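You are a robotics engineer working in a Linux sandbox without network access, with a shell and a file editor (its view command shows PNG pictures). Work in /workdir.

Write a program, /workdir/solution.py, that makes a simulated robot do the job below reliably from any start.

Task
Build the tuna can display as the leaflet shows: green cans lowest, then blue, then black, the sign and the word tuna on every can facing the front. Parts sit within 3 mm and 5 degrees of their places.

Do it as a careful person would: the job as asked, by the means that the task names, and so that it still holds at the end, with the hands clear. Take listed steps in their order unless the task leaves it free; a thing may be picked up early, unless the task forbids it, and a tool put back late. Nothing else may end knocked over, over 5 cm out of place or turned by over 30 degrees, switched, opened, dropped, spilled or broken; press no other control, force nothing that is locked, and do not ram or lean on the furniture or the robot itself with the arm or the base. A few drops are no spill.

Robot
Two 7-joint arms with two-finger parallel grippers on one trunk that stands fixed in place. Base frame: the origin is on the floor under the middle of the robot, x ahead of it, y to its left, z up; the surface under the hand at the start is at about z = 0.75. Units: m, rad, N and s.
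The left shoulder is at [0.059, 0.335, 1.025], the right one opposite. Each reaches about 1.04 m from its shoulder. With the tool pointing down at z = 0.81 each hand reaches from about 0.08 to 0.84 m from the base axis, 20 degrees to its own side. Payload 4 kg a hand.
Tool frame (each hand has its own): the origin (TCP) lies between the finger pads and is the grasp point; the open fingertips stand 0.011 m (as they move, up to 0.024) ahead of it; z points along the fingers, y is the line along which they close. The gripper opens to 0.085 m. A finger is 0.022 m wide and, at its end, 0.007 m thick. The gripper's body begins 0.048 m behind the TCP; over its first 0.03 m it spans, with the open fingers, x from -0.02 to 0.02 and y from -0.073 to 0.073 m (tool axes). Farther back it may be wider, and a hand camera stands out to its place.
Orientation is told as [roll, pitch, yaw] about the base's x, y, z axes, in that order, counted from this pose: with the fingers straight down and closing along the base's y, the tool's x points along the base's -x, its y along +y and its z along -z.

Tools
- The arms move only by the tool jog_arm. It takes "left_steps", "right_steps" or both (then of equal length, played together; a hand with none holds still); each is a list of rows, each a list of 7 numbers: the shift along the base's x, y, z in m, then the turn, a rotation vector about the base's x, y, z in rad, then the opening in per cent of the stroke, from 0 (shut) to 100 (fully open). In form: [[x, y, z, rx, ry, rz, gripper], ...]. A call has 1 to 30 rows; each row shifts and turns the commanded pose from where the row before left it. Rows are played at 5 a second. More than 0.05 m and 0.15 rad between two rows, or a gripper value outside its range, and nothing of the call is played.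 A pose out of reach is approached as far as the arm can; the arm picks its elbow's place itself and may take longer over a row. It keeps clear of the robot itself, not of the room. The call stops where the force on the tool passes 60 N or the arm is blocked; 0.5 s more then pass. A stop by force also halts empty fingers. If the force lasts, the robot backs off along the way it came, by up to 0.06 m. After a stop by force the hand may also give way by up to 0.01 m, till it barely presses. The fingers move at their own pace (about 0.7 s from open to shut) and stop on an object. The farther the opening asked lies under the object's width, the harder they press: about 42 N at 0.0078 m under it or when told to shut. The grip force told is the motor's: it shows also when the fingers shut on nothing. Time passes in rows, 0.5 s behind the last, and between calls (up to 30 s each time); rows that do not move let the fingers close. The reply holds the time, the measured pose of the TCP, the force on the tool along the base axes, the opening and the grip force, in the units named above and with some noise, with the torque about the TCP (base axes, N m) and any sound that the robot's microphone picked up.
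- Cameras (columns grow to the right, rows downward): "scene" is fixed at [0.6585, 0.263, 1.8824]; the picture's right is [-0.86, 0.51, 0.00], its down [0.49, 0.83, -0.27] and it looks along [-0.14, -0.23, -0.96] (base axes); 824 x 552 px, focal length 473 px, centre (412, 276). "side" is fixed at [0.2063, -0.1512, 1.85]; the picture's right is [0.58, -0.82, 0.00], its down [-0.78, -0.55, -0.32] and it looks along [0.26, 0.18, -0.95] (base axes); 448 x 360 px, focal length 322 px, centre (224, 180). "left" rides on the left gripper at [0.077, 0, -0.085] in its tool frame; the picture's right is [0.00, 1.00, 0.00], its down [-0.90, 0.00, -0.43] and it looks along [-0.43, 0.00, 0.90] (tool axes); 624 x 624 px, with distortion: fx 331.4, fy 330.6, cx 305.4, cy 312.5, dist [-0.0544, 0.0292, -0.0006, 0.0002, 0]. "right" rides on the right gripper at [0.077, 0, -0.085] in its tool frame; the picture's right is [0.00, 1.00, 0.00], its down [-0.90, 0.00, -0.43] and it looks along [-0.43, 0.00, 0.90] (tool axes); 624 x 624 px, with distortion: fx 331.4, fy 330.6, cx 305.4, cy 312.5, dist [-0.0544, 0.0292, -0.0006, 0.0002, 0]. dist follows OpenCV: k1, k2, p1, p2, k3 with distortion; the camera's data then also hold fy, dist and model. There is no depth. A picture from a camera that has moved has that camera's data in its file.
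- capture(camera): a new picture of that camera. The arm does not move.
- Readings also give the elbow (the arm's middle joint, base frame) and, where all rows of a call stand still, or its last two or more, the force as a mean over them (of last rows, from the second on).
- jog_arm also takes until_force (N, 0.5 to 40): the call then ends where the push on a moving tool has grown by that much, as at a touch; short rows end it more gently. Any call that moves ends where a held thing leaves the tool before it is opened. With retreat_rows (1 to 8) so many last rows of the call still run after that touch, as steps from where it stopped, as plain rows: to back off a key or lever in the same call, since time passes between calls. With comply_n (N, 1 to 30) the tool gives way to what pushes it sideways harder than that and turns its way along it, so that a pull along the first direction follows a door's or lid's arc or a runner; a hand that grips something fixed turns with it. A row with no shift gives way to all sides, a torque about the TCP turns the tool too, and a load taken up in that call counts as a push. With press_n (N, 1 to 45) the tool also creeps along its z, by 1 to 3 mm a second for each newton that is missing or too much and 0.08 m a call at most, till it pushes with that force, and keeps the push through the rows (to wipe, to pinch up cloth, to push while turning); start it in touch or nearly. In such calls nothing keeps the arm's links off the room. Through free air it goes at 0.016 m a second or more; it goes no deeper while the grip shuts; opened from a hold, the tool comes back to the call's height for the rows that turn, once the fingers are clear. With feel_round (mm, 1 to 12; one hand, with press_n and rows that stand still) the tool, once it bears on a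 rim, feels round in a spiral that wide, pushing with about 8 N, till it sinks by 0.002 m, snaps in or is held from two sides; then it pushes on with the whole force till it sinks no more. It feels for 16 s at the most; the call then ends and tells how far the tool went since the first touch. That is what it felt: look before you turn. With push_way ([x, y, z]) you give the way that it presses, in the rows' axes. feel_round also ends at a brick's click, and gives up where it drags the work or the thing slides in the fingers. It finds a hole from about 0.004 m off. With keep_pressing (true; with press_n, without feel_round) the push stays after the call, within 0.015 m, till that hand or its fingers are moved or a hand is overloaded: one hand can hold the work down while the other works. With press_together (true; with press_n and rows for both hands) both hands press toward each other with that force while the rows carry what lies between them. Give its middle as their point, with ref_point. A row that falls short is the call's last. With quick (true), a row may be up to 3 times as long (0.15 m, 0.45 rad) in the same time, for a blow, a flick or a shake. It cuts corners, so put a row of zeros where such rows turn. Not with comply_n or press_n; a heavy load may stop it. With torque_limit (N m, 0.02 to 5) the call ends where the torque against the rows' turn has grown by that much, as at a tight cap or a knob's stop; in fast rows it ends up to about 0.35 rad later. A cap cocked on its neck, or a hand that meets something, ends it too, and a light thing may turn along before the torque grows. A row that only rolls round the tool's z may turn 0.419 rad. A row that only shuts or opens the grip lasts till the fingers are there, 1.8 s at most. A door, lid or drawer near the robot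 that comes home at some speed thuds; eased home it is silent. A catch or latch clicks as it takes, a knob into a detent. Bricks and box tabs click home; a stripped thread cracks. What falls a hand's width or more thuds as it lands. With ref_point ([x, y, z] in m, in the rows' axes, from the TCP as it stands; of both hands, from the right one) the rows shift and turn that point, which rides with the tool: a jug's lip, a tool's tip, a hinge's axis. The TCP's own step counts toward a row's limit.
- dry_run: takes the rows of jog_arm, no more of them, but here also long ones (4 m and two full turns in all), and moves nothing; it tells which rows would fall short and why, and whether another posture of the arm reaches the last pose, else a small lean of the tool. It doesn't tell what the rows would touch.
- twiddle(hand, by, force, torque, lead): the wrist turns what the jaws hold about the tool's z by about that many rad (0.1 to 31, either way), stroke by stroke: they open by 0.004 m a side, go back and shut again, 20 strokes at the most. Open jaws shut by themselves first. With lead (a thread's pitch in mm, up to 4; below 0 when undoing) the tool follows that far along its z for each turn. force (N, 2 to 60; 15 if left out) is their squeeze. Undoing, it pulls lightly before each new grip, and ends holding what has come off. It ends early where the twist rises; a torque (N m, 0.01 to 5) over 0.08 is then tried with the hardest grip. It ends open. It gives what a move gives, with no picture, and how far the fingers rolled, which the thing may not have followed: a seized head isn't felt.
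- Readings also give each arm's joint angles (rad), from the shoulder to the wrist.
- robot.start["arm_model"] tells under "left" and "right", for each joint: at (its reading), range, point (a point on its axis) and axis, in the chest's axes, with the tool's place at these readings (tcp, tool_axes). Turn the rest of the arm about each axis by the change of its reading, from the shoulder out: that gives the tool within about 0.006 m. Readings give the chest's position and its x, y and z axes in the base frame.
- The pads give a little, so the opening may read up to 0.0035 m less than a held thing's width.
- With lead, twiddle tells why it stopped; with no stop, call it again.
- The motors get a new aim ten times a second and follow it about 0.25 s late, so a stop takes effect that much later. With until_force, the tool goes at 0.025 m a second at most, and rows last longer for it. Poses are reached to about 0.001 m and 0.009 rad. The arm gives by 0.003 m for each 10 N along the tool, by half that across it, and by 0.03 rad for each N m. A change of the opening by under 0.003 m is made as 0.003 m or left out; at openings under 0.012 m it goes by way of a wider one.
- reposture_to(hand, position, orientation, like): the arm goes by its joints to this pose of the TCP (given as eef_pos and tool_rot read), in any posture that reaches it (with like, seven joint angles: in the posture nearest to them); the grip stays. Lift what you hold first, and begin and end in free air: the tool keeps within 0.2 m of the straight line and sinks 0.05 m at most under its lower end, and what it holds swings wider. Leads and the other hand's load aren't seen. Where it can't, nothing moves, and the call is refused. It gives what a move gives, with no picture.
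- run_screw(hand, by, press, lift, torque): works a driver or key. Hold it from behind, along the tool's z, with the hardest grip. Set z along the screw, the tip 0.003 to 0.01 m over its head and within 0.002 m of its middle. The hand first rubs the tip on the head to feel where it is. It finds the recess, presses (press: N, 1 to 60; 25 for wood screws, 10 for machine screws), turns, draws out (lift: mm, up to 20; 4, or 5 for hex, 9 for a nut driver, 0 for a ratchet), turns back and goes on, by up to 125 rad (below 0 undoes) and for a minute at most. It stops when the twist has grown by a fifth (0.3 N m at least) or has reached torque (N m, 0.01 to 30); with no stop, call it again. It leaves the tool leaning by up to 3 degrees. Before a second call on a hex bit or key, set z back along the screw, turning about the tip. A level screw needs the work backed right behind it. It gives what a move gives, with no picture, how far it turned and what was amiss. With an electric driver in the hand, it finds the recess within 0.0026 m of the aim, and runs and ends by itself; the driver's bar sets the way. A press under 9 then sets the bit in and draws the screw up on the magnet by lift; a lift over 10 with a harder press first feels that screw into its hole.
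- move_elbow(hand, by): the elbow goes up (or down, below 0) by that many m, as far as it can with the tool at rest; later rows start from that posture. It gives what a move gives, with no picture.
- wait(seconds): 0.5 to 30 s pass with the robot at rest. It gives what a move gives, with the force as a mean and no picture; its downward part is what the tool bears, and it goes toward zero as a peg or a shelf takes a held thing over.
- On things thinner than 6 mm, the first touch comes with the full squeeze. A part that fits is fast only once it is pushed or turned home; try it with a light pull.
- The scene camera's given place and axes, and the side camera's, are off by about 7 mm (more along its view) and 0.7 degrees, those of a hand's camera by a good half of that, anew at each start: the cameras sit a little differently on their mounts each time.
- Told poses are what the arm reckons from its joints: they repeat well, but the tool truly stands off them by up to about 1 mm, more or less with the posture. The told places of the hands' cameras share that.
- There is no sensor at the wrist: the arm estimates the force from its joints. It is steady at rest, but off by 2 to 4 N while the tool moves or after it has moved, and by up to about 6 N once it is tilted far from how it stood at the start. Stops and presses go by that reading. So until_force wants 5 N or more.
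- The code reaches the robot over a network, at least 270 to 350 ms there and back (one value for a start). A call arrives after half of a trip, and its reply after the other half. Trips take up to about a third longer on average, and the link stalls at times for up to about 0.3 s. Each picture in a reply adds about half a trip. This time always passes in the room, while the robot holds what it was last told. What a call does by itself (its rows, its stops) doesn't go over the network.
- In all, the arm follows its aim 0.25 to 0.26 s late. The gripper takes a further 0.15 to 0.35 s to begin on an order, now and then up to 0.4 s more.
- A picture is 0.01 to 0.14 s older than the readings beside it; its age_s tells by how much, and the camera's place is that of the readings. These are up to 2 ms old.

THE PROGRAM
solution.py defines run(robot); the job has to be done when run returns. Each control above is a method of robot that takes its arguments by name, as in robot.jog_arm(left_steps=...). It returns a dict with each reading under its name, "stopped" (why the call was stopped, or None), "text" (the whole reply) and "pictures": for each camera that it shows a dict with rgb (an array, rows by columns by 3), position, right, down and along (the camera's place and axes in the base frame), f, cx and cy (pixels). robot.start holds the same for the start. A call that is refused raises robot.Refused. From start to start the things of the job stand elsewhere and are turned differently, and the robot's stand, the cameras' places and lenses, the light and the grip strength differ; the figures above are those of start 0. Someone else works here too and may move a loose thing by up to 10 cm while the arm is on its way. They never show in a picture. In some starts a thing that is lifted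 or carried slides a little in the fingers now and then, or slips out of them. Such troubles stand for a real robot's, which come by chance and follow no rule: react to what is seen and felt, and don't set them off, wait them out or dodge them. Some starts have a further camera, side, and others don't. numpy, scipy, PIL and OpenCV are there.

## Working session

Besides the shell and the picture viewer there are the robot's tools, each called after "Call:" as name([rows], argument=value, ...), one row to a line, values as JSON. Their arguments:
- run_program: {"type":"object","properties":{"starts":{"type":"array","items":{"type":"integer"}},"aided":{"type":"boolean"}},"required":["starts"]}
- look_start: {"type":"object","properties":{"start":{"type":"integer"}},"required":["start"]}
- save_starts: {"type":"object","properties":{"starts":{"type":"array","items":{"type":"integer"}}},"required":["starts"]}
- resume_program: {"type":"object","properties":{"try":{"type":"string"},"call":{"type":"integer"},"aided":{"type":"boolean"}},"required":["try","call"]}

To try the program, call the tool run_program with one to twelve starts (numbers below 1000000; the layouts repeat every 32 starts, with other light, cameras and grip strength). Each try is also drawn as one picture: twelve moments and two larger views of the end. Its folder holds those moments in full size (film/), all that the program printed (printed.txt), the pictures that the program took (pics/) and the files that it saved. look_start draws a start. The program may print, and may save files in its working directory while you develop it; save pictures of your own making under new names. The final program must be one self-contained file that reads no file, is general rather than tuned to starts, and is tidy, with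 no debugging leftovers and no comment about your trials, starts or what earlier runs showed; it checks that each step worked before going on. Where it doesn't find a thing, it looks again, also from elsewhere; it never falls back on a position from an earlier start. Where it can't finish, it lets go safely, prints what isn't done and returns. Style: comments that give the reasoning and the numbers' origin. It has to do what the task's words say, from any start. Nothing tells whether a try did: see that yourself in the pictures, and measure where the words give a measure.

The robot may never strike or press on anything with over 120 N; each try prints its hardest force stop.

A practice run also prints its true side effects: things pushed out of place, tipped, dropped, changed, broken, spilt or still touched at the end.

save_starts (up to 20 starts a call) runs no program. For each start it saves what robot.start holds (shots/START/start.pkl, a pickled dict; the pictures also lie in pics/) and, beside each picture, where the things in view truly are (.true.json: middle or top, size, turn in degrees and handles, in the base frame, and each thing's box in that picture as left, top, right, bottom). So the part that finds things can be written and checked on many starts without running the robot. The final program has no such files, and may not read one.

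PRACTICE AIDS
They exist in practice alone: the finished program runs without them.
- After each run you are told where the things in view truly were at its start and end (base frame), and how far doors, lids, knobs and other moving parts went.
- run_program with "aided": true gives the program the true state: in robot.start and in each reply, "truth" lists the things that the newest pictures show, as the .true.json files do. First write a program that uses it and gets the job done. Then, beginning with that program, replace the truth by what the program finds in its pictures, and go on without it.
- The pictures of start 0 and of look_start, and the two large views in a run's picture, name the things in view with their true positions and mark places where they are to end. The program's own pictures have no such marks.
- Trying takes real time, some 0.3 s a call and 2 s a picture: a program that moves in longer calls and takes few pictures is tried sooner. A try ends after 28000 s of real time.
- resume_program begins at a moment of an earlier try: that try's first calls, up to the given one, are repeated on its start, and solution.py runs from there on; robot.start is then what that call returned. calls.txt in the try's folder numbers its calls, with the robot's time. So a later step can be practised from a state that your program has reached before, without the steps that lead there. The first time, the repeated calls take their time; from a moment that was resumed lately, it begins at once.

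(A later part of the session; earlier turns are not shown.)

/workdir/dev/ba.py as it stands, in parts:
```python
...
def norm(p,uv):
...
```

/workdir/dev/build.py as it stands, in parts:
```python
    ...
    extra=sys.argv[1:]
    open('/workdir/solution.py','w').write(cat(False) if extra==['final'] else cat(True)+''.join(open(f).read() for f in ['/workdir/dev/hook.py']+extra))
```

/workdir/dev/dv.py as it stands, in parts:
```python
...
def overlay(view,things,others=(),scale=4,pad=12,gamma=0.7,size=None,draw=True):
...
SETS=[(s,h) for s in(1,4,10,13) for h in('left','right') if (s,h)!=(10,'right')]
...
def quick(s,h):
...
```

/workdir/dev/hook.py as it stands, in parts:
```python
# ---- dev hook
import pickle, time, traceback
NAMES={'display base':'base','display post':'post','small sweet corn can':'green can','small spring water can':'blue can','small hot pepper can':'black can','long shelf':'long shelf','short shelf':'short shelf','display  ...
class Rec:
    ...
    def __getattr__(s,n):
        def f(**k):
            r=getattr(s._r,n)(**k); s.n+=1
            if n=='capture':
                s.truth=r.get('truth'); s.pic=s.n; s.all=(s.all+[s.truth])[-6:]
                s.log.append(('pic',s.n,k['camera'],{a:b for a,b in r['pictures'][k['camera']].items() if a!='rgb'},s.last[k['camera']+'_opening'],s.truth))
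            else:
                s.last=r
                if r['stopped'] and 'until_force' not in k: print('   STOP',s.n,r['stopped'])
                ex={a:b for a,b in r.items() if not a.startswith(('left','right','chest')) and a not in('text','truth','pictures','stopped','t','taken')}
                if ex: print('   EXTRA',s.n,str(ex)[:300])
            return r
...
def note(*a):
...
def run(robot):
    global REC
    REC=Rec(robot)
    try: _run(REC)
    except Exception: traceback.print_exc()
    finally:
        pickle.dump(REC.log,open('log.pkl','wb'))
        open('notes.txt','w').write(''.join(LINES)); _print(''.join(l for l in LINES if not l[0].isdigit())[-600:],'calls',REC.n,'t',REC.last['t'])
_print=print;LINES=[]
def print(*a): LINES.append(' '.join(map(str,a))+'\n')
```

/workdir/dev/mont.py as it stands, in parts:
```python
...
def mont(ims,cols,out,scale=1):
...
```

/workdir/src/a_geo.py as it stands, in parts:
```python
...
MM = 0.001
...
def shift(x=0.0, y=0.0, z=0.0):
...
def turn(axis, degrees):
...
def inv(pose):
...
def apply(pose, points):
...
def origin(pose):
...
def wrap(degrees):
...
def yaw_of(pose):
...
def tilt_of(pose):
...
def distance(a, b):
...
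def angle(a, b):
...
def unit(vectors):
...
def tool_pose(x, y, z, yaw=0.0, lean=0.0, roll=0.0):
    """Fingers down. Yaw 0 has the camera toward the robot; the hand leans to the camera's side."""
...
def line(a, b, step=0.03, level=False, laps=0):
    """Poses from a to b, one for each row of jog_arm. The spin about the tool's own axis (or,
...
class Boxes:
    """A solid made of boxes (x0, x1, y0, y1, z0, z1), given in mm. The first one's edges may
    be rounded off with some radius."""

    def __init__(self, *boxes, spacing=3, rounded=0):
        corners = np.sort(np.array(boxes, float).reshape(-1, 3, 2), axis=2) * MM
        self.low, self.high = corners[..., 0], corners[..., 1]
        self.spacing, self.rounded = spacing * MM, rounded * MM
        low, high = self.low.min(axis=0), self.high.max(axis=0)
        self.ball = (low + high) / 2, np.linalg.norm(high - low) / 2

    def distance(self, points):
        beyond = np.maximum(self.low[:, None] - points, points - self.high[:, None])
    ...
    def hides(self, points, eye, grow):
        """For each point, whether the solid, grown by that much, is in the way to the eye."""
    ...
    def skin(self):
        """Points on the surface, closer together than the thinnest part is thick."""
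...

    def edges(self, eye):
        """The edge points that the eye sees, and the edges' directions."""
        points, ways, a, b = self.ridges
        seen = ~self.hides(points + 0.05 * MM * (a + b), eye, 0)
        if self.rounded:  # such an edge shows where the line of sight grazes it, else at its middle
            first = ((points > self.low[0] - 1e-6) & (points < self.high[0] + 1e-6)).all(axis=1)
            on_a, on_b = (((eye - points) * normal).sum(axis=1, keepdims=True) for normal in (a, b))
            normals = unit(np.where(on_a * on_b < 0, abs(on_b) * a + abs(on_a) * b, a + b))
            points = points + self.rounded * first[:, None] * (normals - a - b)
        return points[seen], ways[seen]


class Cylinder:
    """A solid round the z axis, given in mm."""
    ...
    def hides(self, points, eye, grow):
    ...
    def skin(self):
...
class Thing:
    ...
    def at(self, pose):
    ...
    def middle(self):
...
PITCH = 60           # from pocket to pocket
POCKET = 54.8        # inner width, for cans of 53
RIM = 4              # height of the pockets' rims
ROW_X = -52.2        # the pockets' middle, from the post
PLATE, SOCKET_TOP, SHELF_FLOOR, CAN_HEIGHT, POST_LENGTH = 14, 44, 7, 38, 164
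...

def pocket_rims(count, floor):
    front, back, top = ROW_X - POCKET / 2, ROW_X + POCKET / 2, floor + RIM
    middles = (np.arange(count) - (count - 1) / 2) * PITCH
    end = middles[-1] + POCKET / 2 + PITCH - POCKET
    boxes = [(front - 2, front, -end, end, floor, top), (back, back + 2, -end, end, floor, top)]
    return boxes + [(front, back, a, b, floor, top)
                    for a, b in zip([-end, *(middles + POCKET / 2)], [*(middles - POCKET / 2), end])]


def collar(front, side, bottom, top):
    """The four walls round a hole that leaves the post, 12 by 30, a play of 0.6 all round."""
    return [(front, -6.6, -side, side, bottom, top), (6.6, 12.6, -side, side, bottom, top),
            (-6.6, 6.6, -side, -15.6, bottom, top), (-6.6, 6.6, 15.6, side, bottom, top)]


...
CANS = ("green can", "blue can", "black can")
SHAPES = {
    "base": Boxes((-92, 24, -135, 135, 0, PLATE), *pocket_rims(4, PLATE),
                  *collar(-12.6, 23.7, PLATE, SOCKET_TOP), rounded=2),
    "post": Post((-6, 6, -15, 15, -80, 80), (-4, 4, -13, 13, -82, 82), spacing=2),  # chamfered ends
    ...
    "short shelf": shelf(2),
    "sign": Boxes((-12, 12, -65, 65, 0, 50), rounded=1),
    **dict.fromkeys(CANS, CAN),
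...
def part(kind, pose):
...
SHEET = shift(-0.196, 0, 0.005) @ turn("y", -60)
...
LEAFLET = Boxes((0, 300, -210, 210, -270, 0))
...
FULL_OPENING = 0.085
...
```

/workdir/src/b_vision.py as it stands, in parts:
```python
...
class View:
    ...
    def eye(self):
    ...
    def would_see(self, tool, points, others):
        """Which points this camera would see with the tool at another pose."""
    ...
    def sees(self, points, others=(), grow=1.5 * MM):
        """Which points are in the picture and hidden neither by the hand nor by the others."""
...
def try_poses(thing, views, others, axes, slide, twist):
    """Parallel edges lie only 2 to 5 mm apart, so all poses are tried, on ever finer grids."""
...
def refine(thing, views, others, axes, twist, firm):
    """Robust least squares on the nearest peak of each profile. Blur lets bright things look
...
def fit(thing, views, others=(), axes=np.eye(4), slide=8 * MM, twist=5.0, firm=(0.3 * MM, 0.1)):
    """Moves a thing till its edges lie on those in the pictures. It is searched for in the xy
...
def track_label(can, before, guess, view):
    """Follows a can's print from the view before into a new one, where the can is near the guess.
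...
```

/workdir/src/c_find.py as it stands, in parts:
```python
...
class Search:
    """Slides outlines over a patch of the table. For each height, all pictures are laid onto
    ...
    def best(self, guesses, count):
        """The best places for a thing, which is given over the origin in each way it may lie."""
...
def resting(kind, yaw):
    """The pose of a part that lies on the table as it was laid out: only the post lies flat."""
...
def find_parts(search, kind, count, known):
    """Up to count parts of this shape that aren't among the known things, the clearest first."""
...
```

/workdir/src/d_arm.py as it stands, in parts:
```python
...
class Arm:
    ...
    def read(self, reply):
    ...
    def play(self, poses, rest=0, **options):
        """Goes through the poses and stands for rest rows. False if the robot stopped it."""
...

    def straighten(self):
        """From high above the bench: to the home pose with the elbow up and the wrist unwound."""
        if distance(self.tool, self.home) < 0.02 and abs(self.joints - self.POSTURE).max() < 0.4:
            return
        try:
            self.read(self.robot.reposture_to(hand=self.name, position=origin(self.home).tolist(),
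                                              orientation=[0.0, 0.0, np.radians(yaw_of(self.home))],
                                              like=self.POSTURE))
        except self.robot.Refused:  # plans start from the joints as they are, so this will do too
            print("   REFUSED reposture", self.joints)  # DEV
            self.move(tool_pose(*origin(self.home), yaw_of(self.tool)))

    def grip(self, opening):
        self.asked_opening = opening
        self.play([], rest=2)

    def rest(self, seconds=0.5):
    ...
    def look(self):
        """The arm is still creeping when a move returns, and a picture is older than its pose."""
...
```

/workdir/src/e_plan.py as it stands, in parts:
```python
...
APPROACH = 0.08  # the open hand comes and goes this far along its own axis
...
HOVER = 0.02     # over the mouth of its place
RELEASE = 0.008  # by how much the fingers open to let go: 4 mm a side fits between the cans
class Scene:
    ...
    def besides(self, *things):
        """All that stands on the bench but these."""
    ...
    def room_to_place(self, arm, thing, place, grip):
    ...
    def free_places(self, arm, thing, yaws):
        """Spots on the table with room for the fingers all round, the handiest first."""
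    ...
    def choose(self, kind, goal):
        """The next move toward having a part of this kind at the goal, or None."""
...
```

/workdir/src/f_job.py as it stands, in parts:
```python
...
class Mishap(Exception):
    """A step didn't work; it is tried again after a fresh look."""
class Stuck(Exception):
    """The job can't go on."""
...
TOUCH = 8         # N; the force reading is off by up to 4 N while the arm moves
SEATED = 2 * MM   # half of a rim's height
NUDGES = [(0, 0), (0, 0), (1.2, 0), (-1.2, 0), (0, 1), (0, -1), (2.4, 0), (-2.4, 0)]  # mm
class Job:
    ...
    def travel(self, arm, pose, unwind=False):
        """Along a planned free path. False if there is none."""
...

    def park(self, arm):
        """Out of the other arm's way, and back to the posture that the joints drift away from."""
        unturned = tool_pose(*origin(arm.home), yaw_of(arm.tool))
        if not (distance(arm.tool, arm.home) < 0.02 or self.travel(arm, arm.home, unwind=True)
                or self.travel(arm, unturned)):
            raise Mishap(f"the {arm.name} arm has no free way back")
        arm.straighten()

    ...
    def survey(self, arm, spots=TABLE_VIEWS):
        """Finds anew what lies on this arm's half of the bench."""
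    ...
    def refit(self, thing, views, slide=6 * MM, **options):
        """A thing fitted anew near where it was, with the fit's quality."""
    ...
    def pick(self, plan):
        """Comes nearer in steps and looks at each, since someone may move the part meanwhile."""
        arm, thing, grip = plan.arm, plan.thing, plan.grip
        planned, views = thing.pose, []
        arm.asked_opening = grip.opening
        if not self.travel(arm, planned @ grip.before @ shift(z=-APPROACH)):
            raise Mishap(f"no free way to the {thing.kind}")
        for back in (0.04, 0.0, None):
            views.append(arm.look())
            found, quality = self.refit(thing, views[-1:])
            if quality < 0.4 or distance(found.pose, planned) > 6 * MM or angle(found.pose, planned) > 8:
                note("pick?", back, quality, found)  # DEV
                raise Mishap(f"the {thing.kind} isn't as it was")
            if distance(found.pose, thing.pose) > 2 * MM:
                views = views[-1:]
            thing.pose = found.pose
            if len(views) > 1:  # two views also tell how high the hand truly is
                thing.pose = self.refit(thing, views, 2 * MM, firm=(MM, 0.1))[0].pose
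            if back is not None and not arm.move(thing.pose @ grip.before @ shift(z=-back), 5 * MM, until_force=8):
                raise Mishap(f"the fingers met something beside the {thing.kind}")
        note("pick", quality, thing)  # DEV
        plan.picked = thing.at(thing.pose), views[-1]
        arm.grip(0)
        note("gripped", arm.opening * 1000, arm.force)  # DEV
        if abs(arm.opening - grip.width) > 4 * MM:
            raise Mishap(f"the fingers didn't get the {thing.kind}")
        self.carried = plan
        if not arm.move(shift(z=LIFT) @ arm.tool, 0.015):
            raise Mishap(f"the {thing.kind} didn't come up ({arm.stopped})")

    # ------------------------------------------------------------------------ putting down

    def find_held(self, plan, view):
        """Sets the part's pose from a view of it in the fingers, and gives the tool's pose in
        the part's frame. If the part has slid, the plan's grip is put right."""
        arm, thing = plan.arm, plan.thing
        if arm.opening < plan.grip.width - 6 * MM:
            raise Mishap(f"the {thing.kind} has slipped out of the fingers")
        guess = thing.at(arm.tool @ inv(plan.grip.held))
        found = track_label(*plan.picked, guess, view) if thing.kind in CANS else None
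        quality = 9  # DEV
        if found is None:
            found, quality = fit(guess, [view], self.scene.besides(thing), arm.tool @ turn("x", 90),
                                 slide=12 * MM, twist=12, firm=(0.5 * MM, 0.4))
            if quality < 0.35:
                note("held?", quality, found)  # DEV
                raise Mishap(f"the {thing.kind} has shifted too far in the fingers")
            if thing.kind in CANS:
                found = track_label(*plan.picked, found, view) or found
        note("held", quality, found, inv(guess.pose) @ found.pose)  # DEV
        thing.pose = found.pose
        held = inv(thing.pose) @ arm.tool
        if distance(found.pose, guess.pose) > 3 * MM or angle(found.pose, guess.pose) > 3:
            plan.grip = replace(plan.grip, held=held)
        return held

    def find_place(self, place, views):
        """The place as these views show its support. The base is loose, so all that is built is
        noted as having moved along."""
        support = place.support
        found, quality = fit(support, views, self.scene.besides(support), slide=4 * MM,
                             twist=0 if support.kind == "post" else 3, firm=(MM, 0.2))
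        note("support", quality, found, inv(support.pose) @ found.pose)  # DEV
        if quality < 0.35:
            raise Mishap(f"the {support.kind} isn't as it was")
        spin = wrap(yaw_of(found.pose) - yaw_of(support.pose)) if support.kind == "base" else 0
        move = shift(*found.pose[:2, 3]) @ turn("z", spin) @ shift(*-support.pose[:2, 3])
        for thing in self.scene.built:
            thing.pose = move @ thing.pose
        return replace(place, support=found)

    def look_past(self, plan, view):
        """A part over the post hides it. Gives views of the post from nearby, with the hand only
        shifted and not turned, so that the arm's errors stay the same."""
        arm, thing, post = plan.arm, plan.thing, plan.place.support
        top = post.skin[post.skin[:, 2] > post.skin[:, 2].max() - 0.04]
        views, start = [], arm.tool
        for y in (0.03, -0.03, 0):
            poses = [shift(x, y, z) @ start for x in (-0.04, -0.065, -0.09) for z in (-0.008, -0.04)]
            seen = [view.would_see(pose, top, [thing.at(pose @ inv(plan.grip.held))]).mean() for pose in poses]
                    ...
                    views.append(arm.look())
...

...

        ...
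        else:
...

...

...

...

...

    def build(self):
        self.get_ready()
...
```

View /workdir/dev/m.png

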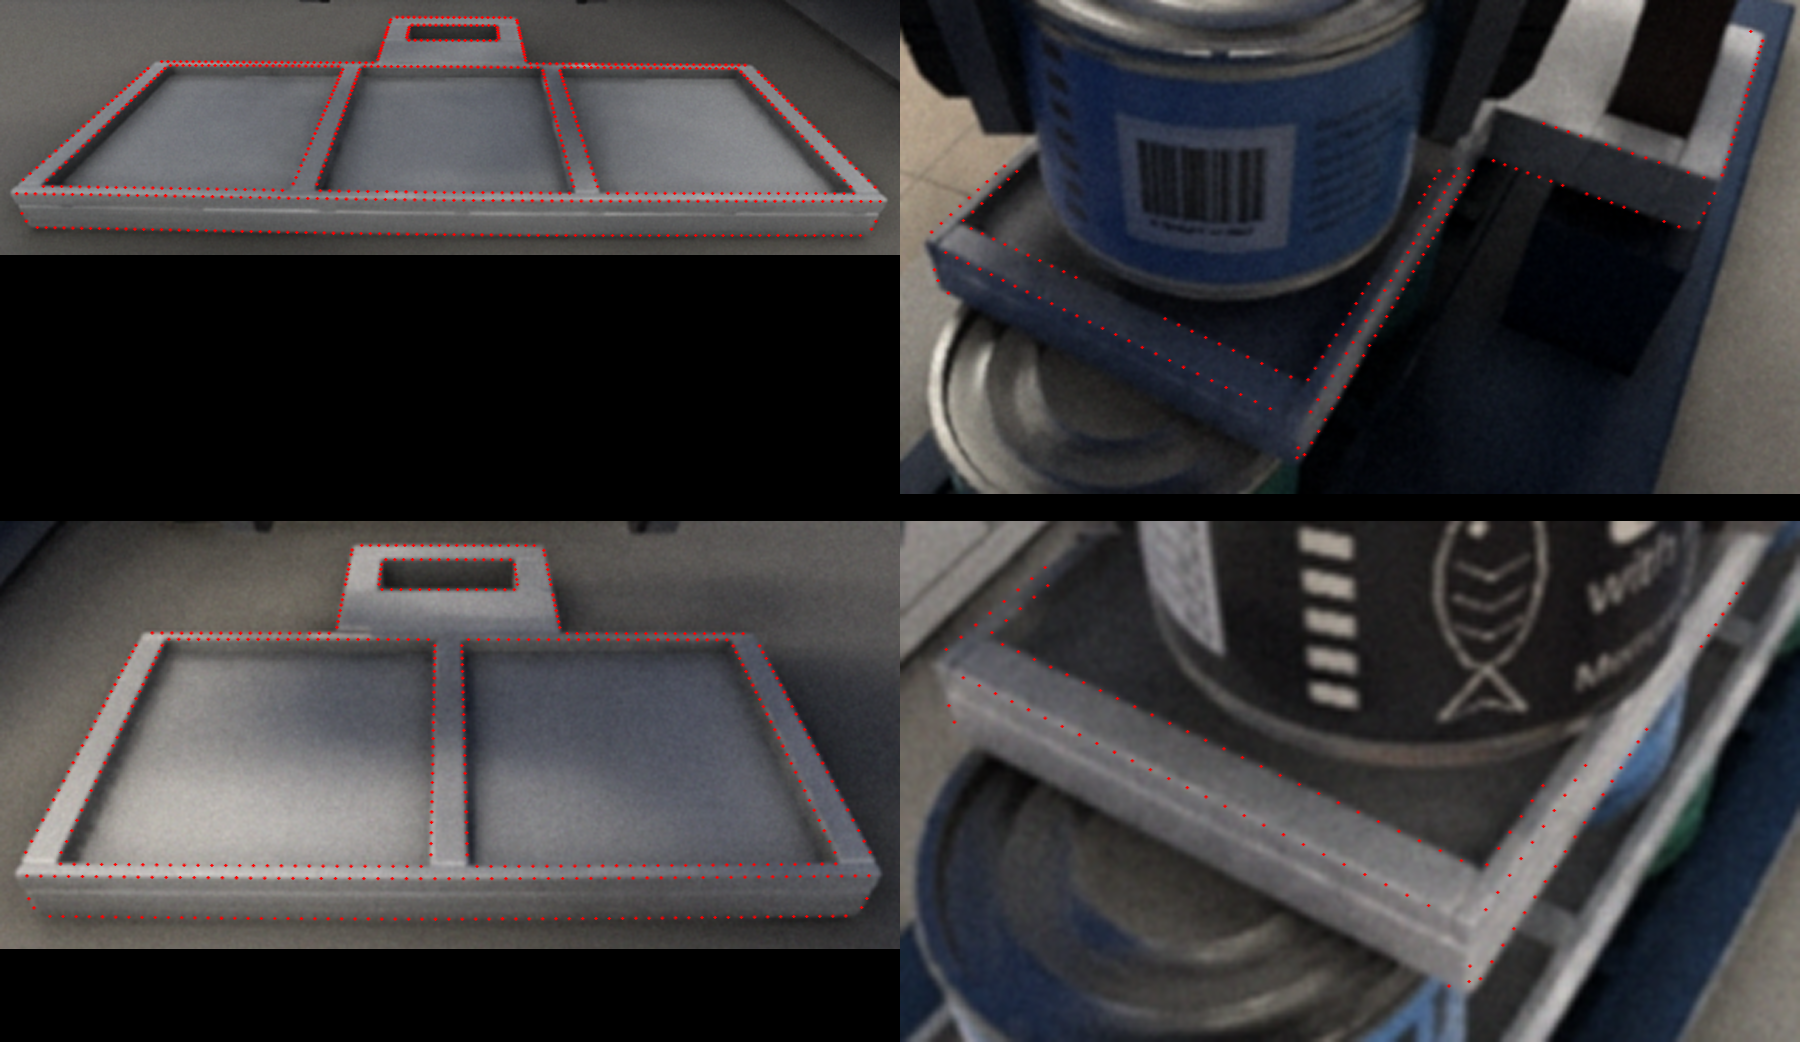

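```bash
cd /workdir && python3 - <<'E'
p='src/a_geo.py';s=open(p).read()
old=s[s.index("        if self.rounded:  # such"):s.index("        return points[seen], ways[seen]\n\n\nclass Cylinder")]
s=s.replace(old,'')
s=s.replace('''    """A solid made of boxes (x0, x1, y0, y1, z0, z1), given in mm. The first one's edges may
    be rounded off with some radius."""

    def __init__(self, *boxes, spacing=3, rounded=0):''','''    """A solid made of boxes (x0, x1, y0, y1, z0, z1), given in mm."""

    def __init__(self, *boxes, spacing=3):''')
s=s.replace("        self.spacing, self.rounded = spacing * MM, rounded * MM\n","        self.spacing = spacing * MM\n")
s=s.replace('''    def edges(self, eye):
        """The edge points that the eye sees, and the edges' directions."""
        points, ways, a, b = self.ridges
        seen = ~self.hides(points + 0.05 * MM * (a + b), eye, 0)
        return points[seen], ways[seen]
''','''    def ridges_seen(self, eye):
        points, _, a, b = self.ridges
        seen = ~self.hides(points + 0.05 * MM * (a + b), eye, 0)
        return [values[seen] for values in self.ridges]

    def edges(self, eye):
        """The edge points that the eye sees, and the edges' directions."""
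        return self.ridges_seen(eye)[:2]
''')
s=s.replace('''def pocket_rims(count, floor):''','''class Base(Boxes):
    def edges(self, eye):
        """The plate is rounded off by 2 mm, and its foot merges with its shadow: it has a sharp
        edge only where the line of sight grazes its top or a corner."""
        points, ways, a, b = self.ridges_seen(eye)
        on_a, on_b = (((eye - points) * normal).sum(axis=1, keepdims=True) for normal in (a, b))
        plate = points[:, 2] < (PLATE + 0.1) * MM
        sharp = ~plate | ((on_a * on_b < 0)[:, 0] & (points[:, 2] > 0))
        inset = 2 * MM * plate[:, None] * (a + b - unit(abs(on_b) * a + abs(on_a) * b))
        return (points - inset)[sharp], ways[sharp]


def pocket_rims(count, floor):''')
s=s.replace('''"base": Boxes((-92, 24, -135, 135, 0, PLATE), *pocket_rims(4, PLATE),
                  *collar(-12.6, 23.7, PLATE, SOCKET_TOP), rounded=2),''','''"base": Base((-92.2, 23.6, -135, 135, 0, PLATE), *pocket_rims(4, PLATE),
                 *collar(-12.5, 23.7, PLATE, SOCKET_TOP)),''').replace("(6.6, 12.6, -side","(6.6, 13, -side")
s=s.replace("POCKET = 54.8 ","POCKET = 54.7 ").replace("ROW_X = -52.2 ","ROW_X = -52.3 ").replace(", 0, 50), rounded=1),",", 0, 50)),")
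open(p,'w').write(s)

p='src/d_arm.py';s=open(p).read()
old=s[s.index("    def straighten(self):"):s.index("    def grip(self, opening):")]
s=s.replace(old,'''    def reposture(self, x, z, lean, like):
        yaw = np.radians(yaw_of(self.home))
        try:
            self.read(self.robot.reposture_to(hand=self.name, position=[x, self.home[1, 3], z],
                                              orientation=[0.0, -np.radians(lean), yaw], like=list(like)))
        except self.robot.Refused:
            print("   REFUSED reposture", lean, self.joints)  # DEV
            return False
        return True

    def straighten(self):
        """From high above the bench: to the home pose with the elbow up and the wrist unwound."""
        x, y, z = origin(self.home)
        if distance(self.tool, self.home) < 0.02 and abs(self.joints - self.POSTURE).max() < 0.4:
            return
        if self.reposture(x, z, 0, self.POSTURE):
            return
        # A wrist that is bent backward can only be rolled over while it is nearly straight.
        self.move(tool_pose(x, y, z, yaw_of(self.tool)))
        for like in (self.joints, self.POSTURE):
            self.reposture(0.58, 1.25, 70, like)
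        if not self.reposture(x, z, 0, self.POSTURE):
            self.reposture(x, z, 0, self.joints)

''')
open(p,'w').write(s)

p='src/f_job.py';s=open(p).read()
s=s.replace('''        unturned = tool_pose(*origin(arm.home), yaw_of(arm.tool))
        if not (distance(arm.tool, arm.home) < 0.02 or self.travel(arm, arm.home, unwind=True)
                or self.travel(arm, unturned)):''','''        if distance(arm.tool, arm.home) < 0.02:
            return
        unturned = tool_pose(*origin(arm.home), yaw_of(arm.tool))
        if not (self.travel(arm, arm.home, unwind=True) or self.travel(arm, unturned)):''')
s=s.replace('''            if back is not None and not arm.move(thing.pose @ grip.before @ shift(z=-back), 5 * MM, until_force=8):
''','''            if back is not None and not self.feel_to(arm, thing.pose @ grip.before @ shift(z=-back), 5 * MM):
''')
s=s.replace('''    def park(self, arm):''','''    def feel_to(self, arm, pose, step):
        """Goes straight, unless the hand meets something. The force reading wanders, so only a
        second stop counts."""
        return any(arm.move(pose, step, until_force=TOUCH) for _ in range(2))

    def park(self, arm):''')
old=s[s.index("    # ------------------------------------------------------------------------ putting down"):s.index("    def build(self):")]
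new='''    # ------------------------------------------------------------------------ putting down

    def holds(self, plan):
        return plan.arm.opening > plan.grip.width - 6 * MM

    def look_at_held(self, plan):
        """Takes a view and finds the part in the fingers in it. If it has slid, the plan's grip
        is put right. In that view the part then counts as a piece of the hand."""
        arm, thing = plan.arm, plan.thing
        view = arm.look()
        if not self.holds(plan):
            raise Mishap(f"the {thing.kind} has slipped out of the fingers")
        guess = thing.at(arm.tool @ inv(plan.grip.held))
        found = track_label(*plan.picked, guess, view) if thing.kind in CANS else None
        quality = 9  # DEV
        if found is None:
            found, quality = fit(guess, [view], self.scene.besides(thing), arm.tool @ turn("x", 90),
                                 slide=12 * MM, twist=12, firm=(0.5 * MM, 0.4))
            if quality < 0.35:
                note("held?", quality, found)  # DEV
                raise Mishap(f"the {thing.kind} has shifted too far in the fingers")
            if thing.kind in CANS:
                found = track_label(*plan.picked, found, view) or found
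        note("held", quality, found, inv(guess.pose) @ found.pose)  # DEV
        thing.pose = found.pose
        if distance(found.pose, guess.pose) > 3 * MM or angle(found.pose, guess.pose) > 3:
            print("   SLID", thing.kind, np.round(origin(inv(guess.pose) @ found.pose) * 1000, 1), round(angle(found.pose, guess.pose), 1))  # DEV
            plan.grip = replace(plan.grip, held=inv(thing.pose) @ arm.tool)
        view.hand.append(found)
        return view

    def find_support(self, support, views, held=None):
        """The base or a shelf as these views show it, which includes how far the arm is off in
        height. The base is loose: if it has moved, all that is built has moved along."""
        found, quality = fit(support, views, self.scene.besides(support, held), slide=4 * MM, twist=3, firm=(MM, 0.2))
        note("support", quality, found, inv(support.pose) @ found.pose)  # DEV
        if quality < 0.4:
            raise Mishap(f"the {support.kind} isn't as it was")
        spin = turn("z", yaw_of(found.pose) - yaw_of(support.pose))
        move = shift(*found.pose[:2, 3]) @ spin @ shift(*-support.pose[:2, 3])
        for thing in self.scene.built if support.kind == "base" else [support]:
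            thing.pose = move @ thing.pose
        return found

    def find_post_top(self, plan, view):
        """How far the post's top is from where it should be: the post can lean by 3 degrees. The
        part hides it, so the hand looks from nearby, unturned to keep the arm's errors the same."""
        arm, thing, post = plan.arm, plan.thing, plan.place.support
        top = post.skin[post.skin[:, 2] > post.skin[:, 2].max() - 0.04]
        views, start = [], arm.tool
        for y in (0.03, -0.03, 0):
            poses = [shift(x, y, z) @ start for x in (-0.04, -0.065, -0.09) for z in (-0.008, -0.04)]
            seen = [view.would_see(pose, top, []).mean() for pose in poses]
            for share, pose in sorted(zip(np.round(seen, 1), poses), key=lambda pair: -pair[0]):
                if len(views) < 2 and share > 0.3 and self.travel(arm, pose):
                    views.append(self.look_at_held(plan))
                    break
        if not views or not self.travel(arm, start):
            raise Mishap(f"no free way for the {thing.kind}")
        found, quality = fit(post, views, self.scene.besides(post, thing), slide=7 * MM, twist=0, firm=(MM, 1))
        note("post", quality, found, inv(post.pose) @ found.pose)  # DEV
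        if quality < 0.4:
            raise Mishap("the post isn't as it was")
        end = [0, 0, POST_LENGTH * MM / 2]
        return shift(*apply(found.pose, end) - apply(post.pose, end))

    def insert(self, plan):
        """Lowers the part into its place, and checks that it went all the way down. If it didn't,
        it is tried again a little off, mostly along the line of sight, where pictures tell least."""
        arm, thing, place = plan.arm, plan.thing, plan.place
        on_post = place.support.kind == "post"
        views = [self.look_at_held(plan)]
        for ahead, aside in NUDGES:
            held = inv(thing.pose) @ arm.tool
            nudge = shift(*apply(turn("z", yaw_of(arm.tool)), [ahead * MM, aside * MM, 0]))
            if on_post:
                nudge = nudge @ self.find_post_top(plan, views[-1])
            for _ in range(4):
                if not on_post:  # fitted to the same pictures, so that the camera's errors cancel
                    place = replace(place, support=self.find_support(plan.place.support, views, thing))
                mouth = nudge @ place.pose(place.depth + 3 * MM)
                miss = inv(mouth) @ thing.pose
                note("miss", miss)  # DEV
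                if np.linalg.norm(origin(miss) * [1, 1, 0.1]) < 0.6 * MM and angle(mouth, thing.pose) < 1:
                    break
                # The joints stick in small steps to the side, so the hand always comes from above.
                above = shift(z=9 * MM) @ mouth @ held
                arm.play(line(arm.tool, above, 5 * MM) + line(above, mouth @ held, 3 * MM))
                views = [views[0], self.look_at_held(plan)]
                held = inv(thing.pose) @ arm.tool
            # What goes over the post ends above the socket, so that the post stands upright.
            seat = shift(z=nudge[2, 3]) @ place.pose() if on_post else nudge @ place.pose()
            stages = [(shift(z=-9 * MM) @ mouth, SLOW), (shift(z=4 * MM) @ seat, 4 * MM), (shift(z=-MM) @ seat, SLOW)]
            for pose, step in stages if place.depth > 0.01 else stages[-1:]:
                if not arm.move(pose @ held, step, until_force=TOUCH) or distance(arm.tool, pose @ held) > 3 * MM:
                    break
            note("down", bool(arm.stopped), arm.force, (origin(arm.tool) - origin(pose @ held)) * 1000)  # DEV
            views = [self.look_at_held(plan)]
            note("seat", inv(seat) @ thing.pose)  # DEV
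            if thing.pose[2, 3] - seat[2, 3] < SEATED:
                return seat
            print("   RETRY", thing.kind)  # DEV
            arm.move(shift(z=mouth[2, 3] + 0.012 - thing.pose[2, 3]) @ arm.tool, 5 * MM)
            views = [self.look_at_held(plan)]
        raise Mishap(f"the {thing.kind} doesn't go into its place")

    def put(self, plan):
        arm, thing, place = plan.arm, plan.thing, plan.place
        if not self.travel(arm, place.pose(place.depth + HOVER) @ plan.grip.held):
            raise Mishap(f"no free way for the {thing.kind}")
        if place.support is self.scene.bench:
            self.look_at_held(plan)
            seat, held = place.pose(), inv(thing.pose) @ arm.tool
            arm.move(place.pose(5 * MM) @ held, 4 * MM, until_force=TOUCH)
            arm.move(place.pose(-MM) @ held, SLOW, until_force=TOUCH)
        else:
            seat = self.insert(plan)
        self.let_go(arm, plan.grip.width + RELEASE)
        thing.pose = seat
        found, quality = self.refit(thing, [arm.look()], 4 * MM)
        note("after", quality, found, inv(seat) @ found.pose)  # DEV
        if quality < 0.35 or distance(found.pose, seat) > 2.5 * MM or angle(found.pose, seat) > 4:
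            print("   BAD?", thing.kind)  # DEV
        thing.pose = found.pose if place.support is self.scene.bench else place.pose()

    def let_go(self, arm, opening):
        arm.grip(opening)
        self.carried = None
        arm.move(arm.tool @ shift(z=-APPROACH), 0.015)

    def set_aside(self, plan):
        """Puts what the hand holds back on the table."""
        yaws = yaw_of(plan.thing.pose) + np.array([0, 45, -45, 90, -90])
        for place in self.scene.free_places(plan.arm, plan.thing, yaws):
            if (self.scene.room_to_place(plan.arm, plan.thing, place, plan.grip) >= 0
                    and self.travel(plan.arm, place.pose(HOVER) @ plan.grip.held)):
                return self.put(replace(plan, place=place))
        raise Stuck(f"there is no room to put the {plan.thing.kind} down")

    def recover(self, plan):
        arm = plan.arm
        arm.rest(1.0)
        if self.carried and self.holds(plan):
            self.set_aside(plan)
        elif self.carried:
            self.carried = None
            arm.grip(FULL_OPENING)
            arm.look()  # DEV
        elif distance(arm.tool, plan.thing.pose @ plan.grip.before) < APPROACH - 0.01:
            self.let_go(arm, plan.grip.opening)
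        self.survey(arm)

    # ------------------------------------------------------------------------ the steps

    def install(self, kind, goal):
        for _ in range(5):
            for arm in self.arms:
                self.park(arm)
            plan = self.scene.choose(kind, goal)
            if plan is None:
                raise Stuck(f"no way to bring a {kind}")
            note("PLAN", kind, plan.arm.name, plan.place is goal, yaw_of(plan.grip.held), 180 - tilt_of(plan.grip.held))  # DEV
            try:
                self.pick(plan)
                self.put(plan)
            except Mishap as mishap:
                print(mishap)
                self.recover(plan)
                continue
            if plan.place is goal:
                self.scene.loose.remove(plan.thing)
                self.scene.built.append(plan.thing)
                return plan.thing
        raise Stuck(f"the {kind} won't go to its place")

'''
s=s.replace(old,new)
s=s.replace('''SEATED = 2 * MM ''','''SLOW = 1.5 * MM   # a row's length where a part may touch: a stop takes effect after 0.25 s
SEATED = 2 * MM ''')
open(p,'w').write(s)

p='dev/hook.py';s=open(p).read()
s=s.replace("""                if r['stopped'] and 'until_force' not in k: print('   STOP',s.n,r['stopped'])""","""                h='left' if 'left_steps' in k else 'right'
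                if r['stopped']: print(f'{s.n} stop' if 'as was asked' in r['stopped'] else f'   STOP {s.n} '+r['stopped'][:110],r['stopped'][:17],r[h+'_contact_force'],r[h+'_joint angles'][5])""")
s=s.replace("('left','right','chest')","('left','right','chest','stopped')")
s=s.replace("""'calls',REC.n,'t',REC.last['t'])""","""'calls',REC.n,'t',REC.last['t'],'cpu %.0f'%time.process_time(),'MB',resource.getrusage(0).ru_maxrss//1024)""").replace("import pickle, time, traceback","import pickle, time, traceback, resource")
s=s.replace("def print(*a): LINES.append(' '.join(map(str,a))+'\\n')","def print(*a): LINES.append(' '.join(map(str,a))+'\\n'); open('notes.txt','a').write(LINES[-1])")
open(p,'w').write(s)
E
cd dev; cat > tsurvey.py <<'E'
from dv import *
import resource
for s,h in SETS:
    V,T,lf=quick(s,h);side=1 if h=='left' else -1;t0=time.time()
    bench=shift(lf[0]+.0995,lf[1],.75);x,y,_=origin(bench);leaf=Thing('leaflet',LEAFLET,bench@SHEET)
    S=Search([v for v in V if v.tag=='cal'],(x-.43,x-.15),(y-.3,y+.3),2*MM);found=find_parts(S,'base',1,[]);Q=[fit(found[0],S.views)[1]]
    S=Search([v for v in V if v.tag=='survey'],(x-.44,x+.02),sorted([y-.1*side,y+.62*side]),2*MM,[leaf])
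    for kinds,c in ((CANS,9),(['post'],1),(['long shelf'],1),(['short shelf'],1),(['sign'],1)): found+=find_parts(S,kinds[0],c,[leaf]+found)
    dt=time.time()-t0;out=[]
    for i,t in enumerate(found):
        u=min(T,key=lambda u:np.linalg.norm(u.middle-t.middle));q=Q[0] if i==0 else refine(t,S.views,[o for o in found if o is not t],np.eye(4),0,(MM,.1))[1]
        out.append(f"{t.kind[:3]}{'' if u.kind==t.kind else '!!'} {np.linalg.norm(u.middle-t.middle)*1000:.1f}/{wrap(yaw_of(t.pose)-yaw_of(u.pose)):.0f}/{q:.2f}")
    print(s,h,'%.0fs'%dt,len(found),sum(u.kind=='base' or side*(u.middle[1]-y)>0 for u in T),*out)
print(resource.getrusage(0).ru_maxrss//1024)
E
python3 tsurvey.py
```

```text
1 left 10s 5 6 bas 1.4/-1/0.86 gre 1.8/-0/0.78 gre 1.3/-1/0.76 gre 1.6/1/0.76 lon 5.1/0/0.67
1 right 11s 8 9 bas 1.1/-1/0.86 blu 0.7/1/0.85 bla 0.5/0/0.81 bla 0.8/0/0.81 blu 0.6/-0/0.76 pos 1.1/-1/0.96 lon!! 29.8/1/0.52 sig 1.7/-0/0.85
4 left 10s 5 6 bas 1.2/-0/0.79 gre 0.8/0/0.69 gre 0.3/-1/0.67 gre 0.2/-1/0.62 lon 0.8/-0/0.59
4 right 11s 8 9 bas 1.0/-0/0.81 bla 1.0/-0/0.77 blu 1.4/-1/0.76 blu 1.0/1/0.74 bla 0.9/-0/0.70 pos 1.0/-180/0.92 sho 1.7/-0/0.70 sig 1.4/-0/0.74
10 left 10s 5 6 bas 0.6/-0/0.87 gre 1.7/2/0.83 gre 1.4/0/0.78 gre 2.4/1/0.75 lon 3.6/0/0.80
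13 left 10s 5 6 bas 1.4/-0/0.85 gre 1.1/-0/0.81 gre 0.3/1/0.73 gre 0.9/-1/0.76 lon 2.0/0/0.82
13 right 10s 8 9 bas 1.1/-0/0.88 blu 0.5/0/0.86 blu 0.2/-2/0.83 bla 0.8/-1/0.85 bla 0.8/0/0.80 pos 0.9/180/0.86 sho 0.6/-0/0.79 sig 0.7/0/0.82
280
```

```bash
cd /workdir/dev; cat > t6.py <<'E'
from dv import *
ims=[]
for s,h in [(1,'left'),(10,'left')]:
    V,T,lf=quick(s,h);side=1;print([v.tag for v in V])
    bench=shift(lf[0]+.0995,lf[1],.75);x,y,_=origin(bench);leaf=Thing('leaflet',LEAFLET,bench@SHEET)
    V=[v for v in V if v.tag=='survey'];S=Search(V,(x-.44,x+.02),sorted([y-.1*side,y+.62*side]),2*MM,[leaf])
    print([(t.kind[:3],[round(v.sees(t.skin).mean(),1) for v in V]) for t in T if t.middle[1]>0.1])
    for kind,yaws in(('green can',[0]),('long shelf',range(0,360,4))):
      for g,sc in zip(S.best([part(kind,resting(kind,a)) for a in yaws],5 if kind in CANS else 2),S.last):
        u=min(T,key=lambda u:np.linalg.norm(u.middle-g.middle));A=(V,[leaf],np.eye(4));tw=0 if kind in CANS else 3
        a=refine(g,*A,tw,(.3*MM,.1));c=try_poses(g,*A,4*MM,tw);b=refine(c,*A,tw,(.3*MM,.1));d=refine(u,*A,tw,(.3*MM,.1))
        print(kind,'%.2f'%sc,(g.middle-u.middle)*1000,*[f'{(t.middle-u.middle)*1000} {q:.2f}' for t,q in(a,b,d)])
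    ims+=[overlay(v,[d[0]],size=480) for v in V[:4]]
mont(ims,4,'m.png',1)
E
python3 t6.py
```

```text
['room', 'cal', 'cal', 'cal', 'cal', 'cal', 'cal', 'survey', 'survey', 'survey', 'can', 'can', 'can', 'can']
[('gre', [np.float64(1.0), np.float64(1.0), np.float64(0.0)]), ('gre', [np.float64(1.0), np.float64(1.0), np.float64(0.3)]), ('gre', [np.float64(1.0), np.float64(1.0), np.float64(1.0)]), ('gre', [np.float64(1.0), np.float64(0.9), np.float64(1.0)]), ('lon', [np.float64(0.7), np.float64(1.0), np.float64(1.0)])]
green can 0.57 [-1.5 -1.   0. ] [-0.63 -1.09  0.12] 0.77 [-0.54 -1.05  0.09] 0.76 [-0.35 -0.71 -0.07] 0.71
green can 0.54 [-0.5 -2.   0. ] [-0.57 -1.7   0.05] 0.77 [-0.57 -1.7   0.05] 0.77 [-0.3  -0.33 -0.11] 0.63
green can 0.51 [-0.5 -1.   0. ] [-0.14 -1.57  0.06] 0.75 [-0.14 -1.57  0.06] 0.75 [ 0.11 -1.24  0.05] 0.75
green can 0.51 [-0.5  1.   0. ] [-0.22 -0.01  0.01] 0.57 [-0.05 -1.19  0.05] 0.78 [-0.04 -1.08  0.06] 0.78
green can 0.26 [-72.44 -39.67  13.5 ] [-72.52 -39.57  13.5 ] 0.23 [-73.67 -36.65  13.49] 0.25 [-0.14 -0.01  0.07] 0.53
long shelf 0.57 [-4.85 -1.81  0.  ] [-4.6  -2.19  0.06] 0.65 [-4.67 -2.77  0.18] 0.67 [-0.09 -0.13  0.13] 0.51
long shelf 0.47 [ -0.03 -39.54   0.  ] [ -0.93 -39.63  -0.05] 0.57 [ -1.22 -39.55   0.02] 0.57 [-0.09 -0.13  0.13] 0.51
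['room', 'cal', 'cal', 'cal', 'cal', 'cal', 'cal', 'survey', 'survey', 'survey', 'can', 'can', 'can', 'can']
[('gre', [np.float64(1.0), np.float64(0.6), np.float64(0.0)]), ('gre', [np.float64(1.0), np.float64(1.0), np.float64(0.0)]), ('gre', [np.float64(1.0), np.float64(1.0), np.float64(0.4)]), ('gre', [np.float64(1.0), np.float64(1.0), np.float64(1.0)]), ('lon', [np.float64(0.9), np.float64(0.9), np.float64(1.0)])]
green can 0.59 [ 2.5 -1.   0. ] [ 1.6  -0.49 -0.03] 0.79 [1.47 0.33 0.06] 0.77 [ 0.72 -0.18 -0.01] 0.73
green can 0.55 [2.5 1.  0. ] [ 2.24  0.73 -0.02] 0.76 [1.52 0.06 0.05] 0.78 [ 0.72 -0.19 -0.01] 0.71
green can 0.53 [ 2.5 -1.   0. ] [ 2.13 -0.84 -0.  ] 0.60 [0.9  0.1  0.08] 0.86 [0.87 0.08 0.07] 0.86
green can 0.51 [ 0.5 -2.   0. ] [ 0.66 -1.3   0.01] 0.68 [ 1.23 -0.58  0.08] 0.77 [ 0.51 -0.26  0.01] 0.71
green can 0.23 [-10.84  -4.87  13.5 ] [-10.39  -4.66  13.5 ] 0.24 [-7.16 -0.3  13.5 ] 0.32 [-0.29 -1.17  0.09] 0.64
long shelf 0.55 [ 4.74 -1.73  0.  ] [ 3.42 -1.06  0.13] 0.77 [ 2.92 -0.77  0.14] 0.78 [-0.34 -1.19  0.09] 0.63
long shelf 0.37 [31.59 13.99  0.  ] [32.07 13.38  0.05] 0.39 [34.15 10.25  0.05] 0.49 [-0.34 -1.19  0.09] 0.63
```

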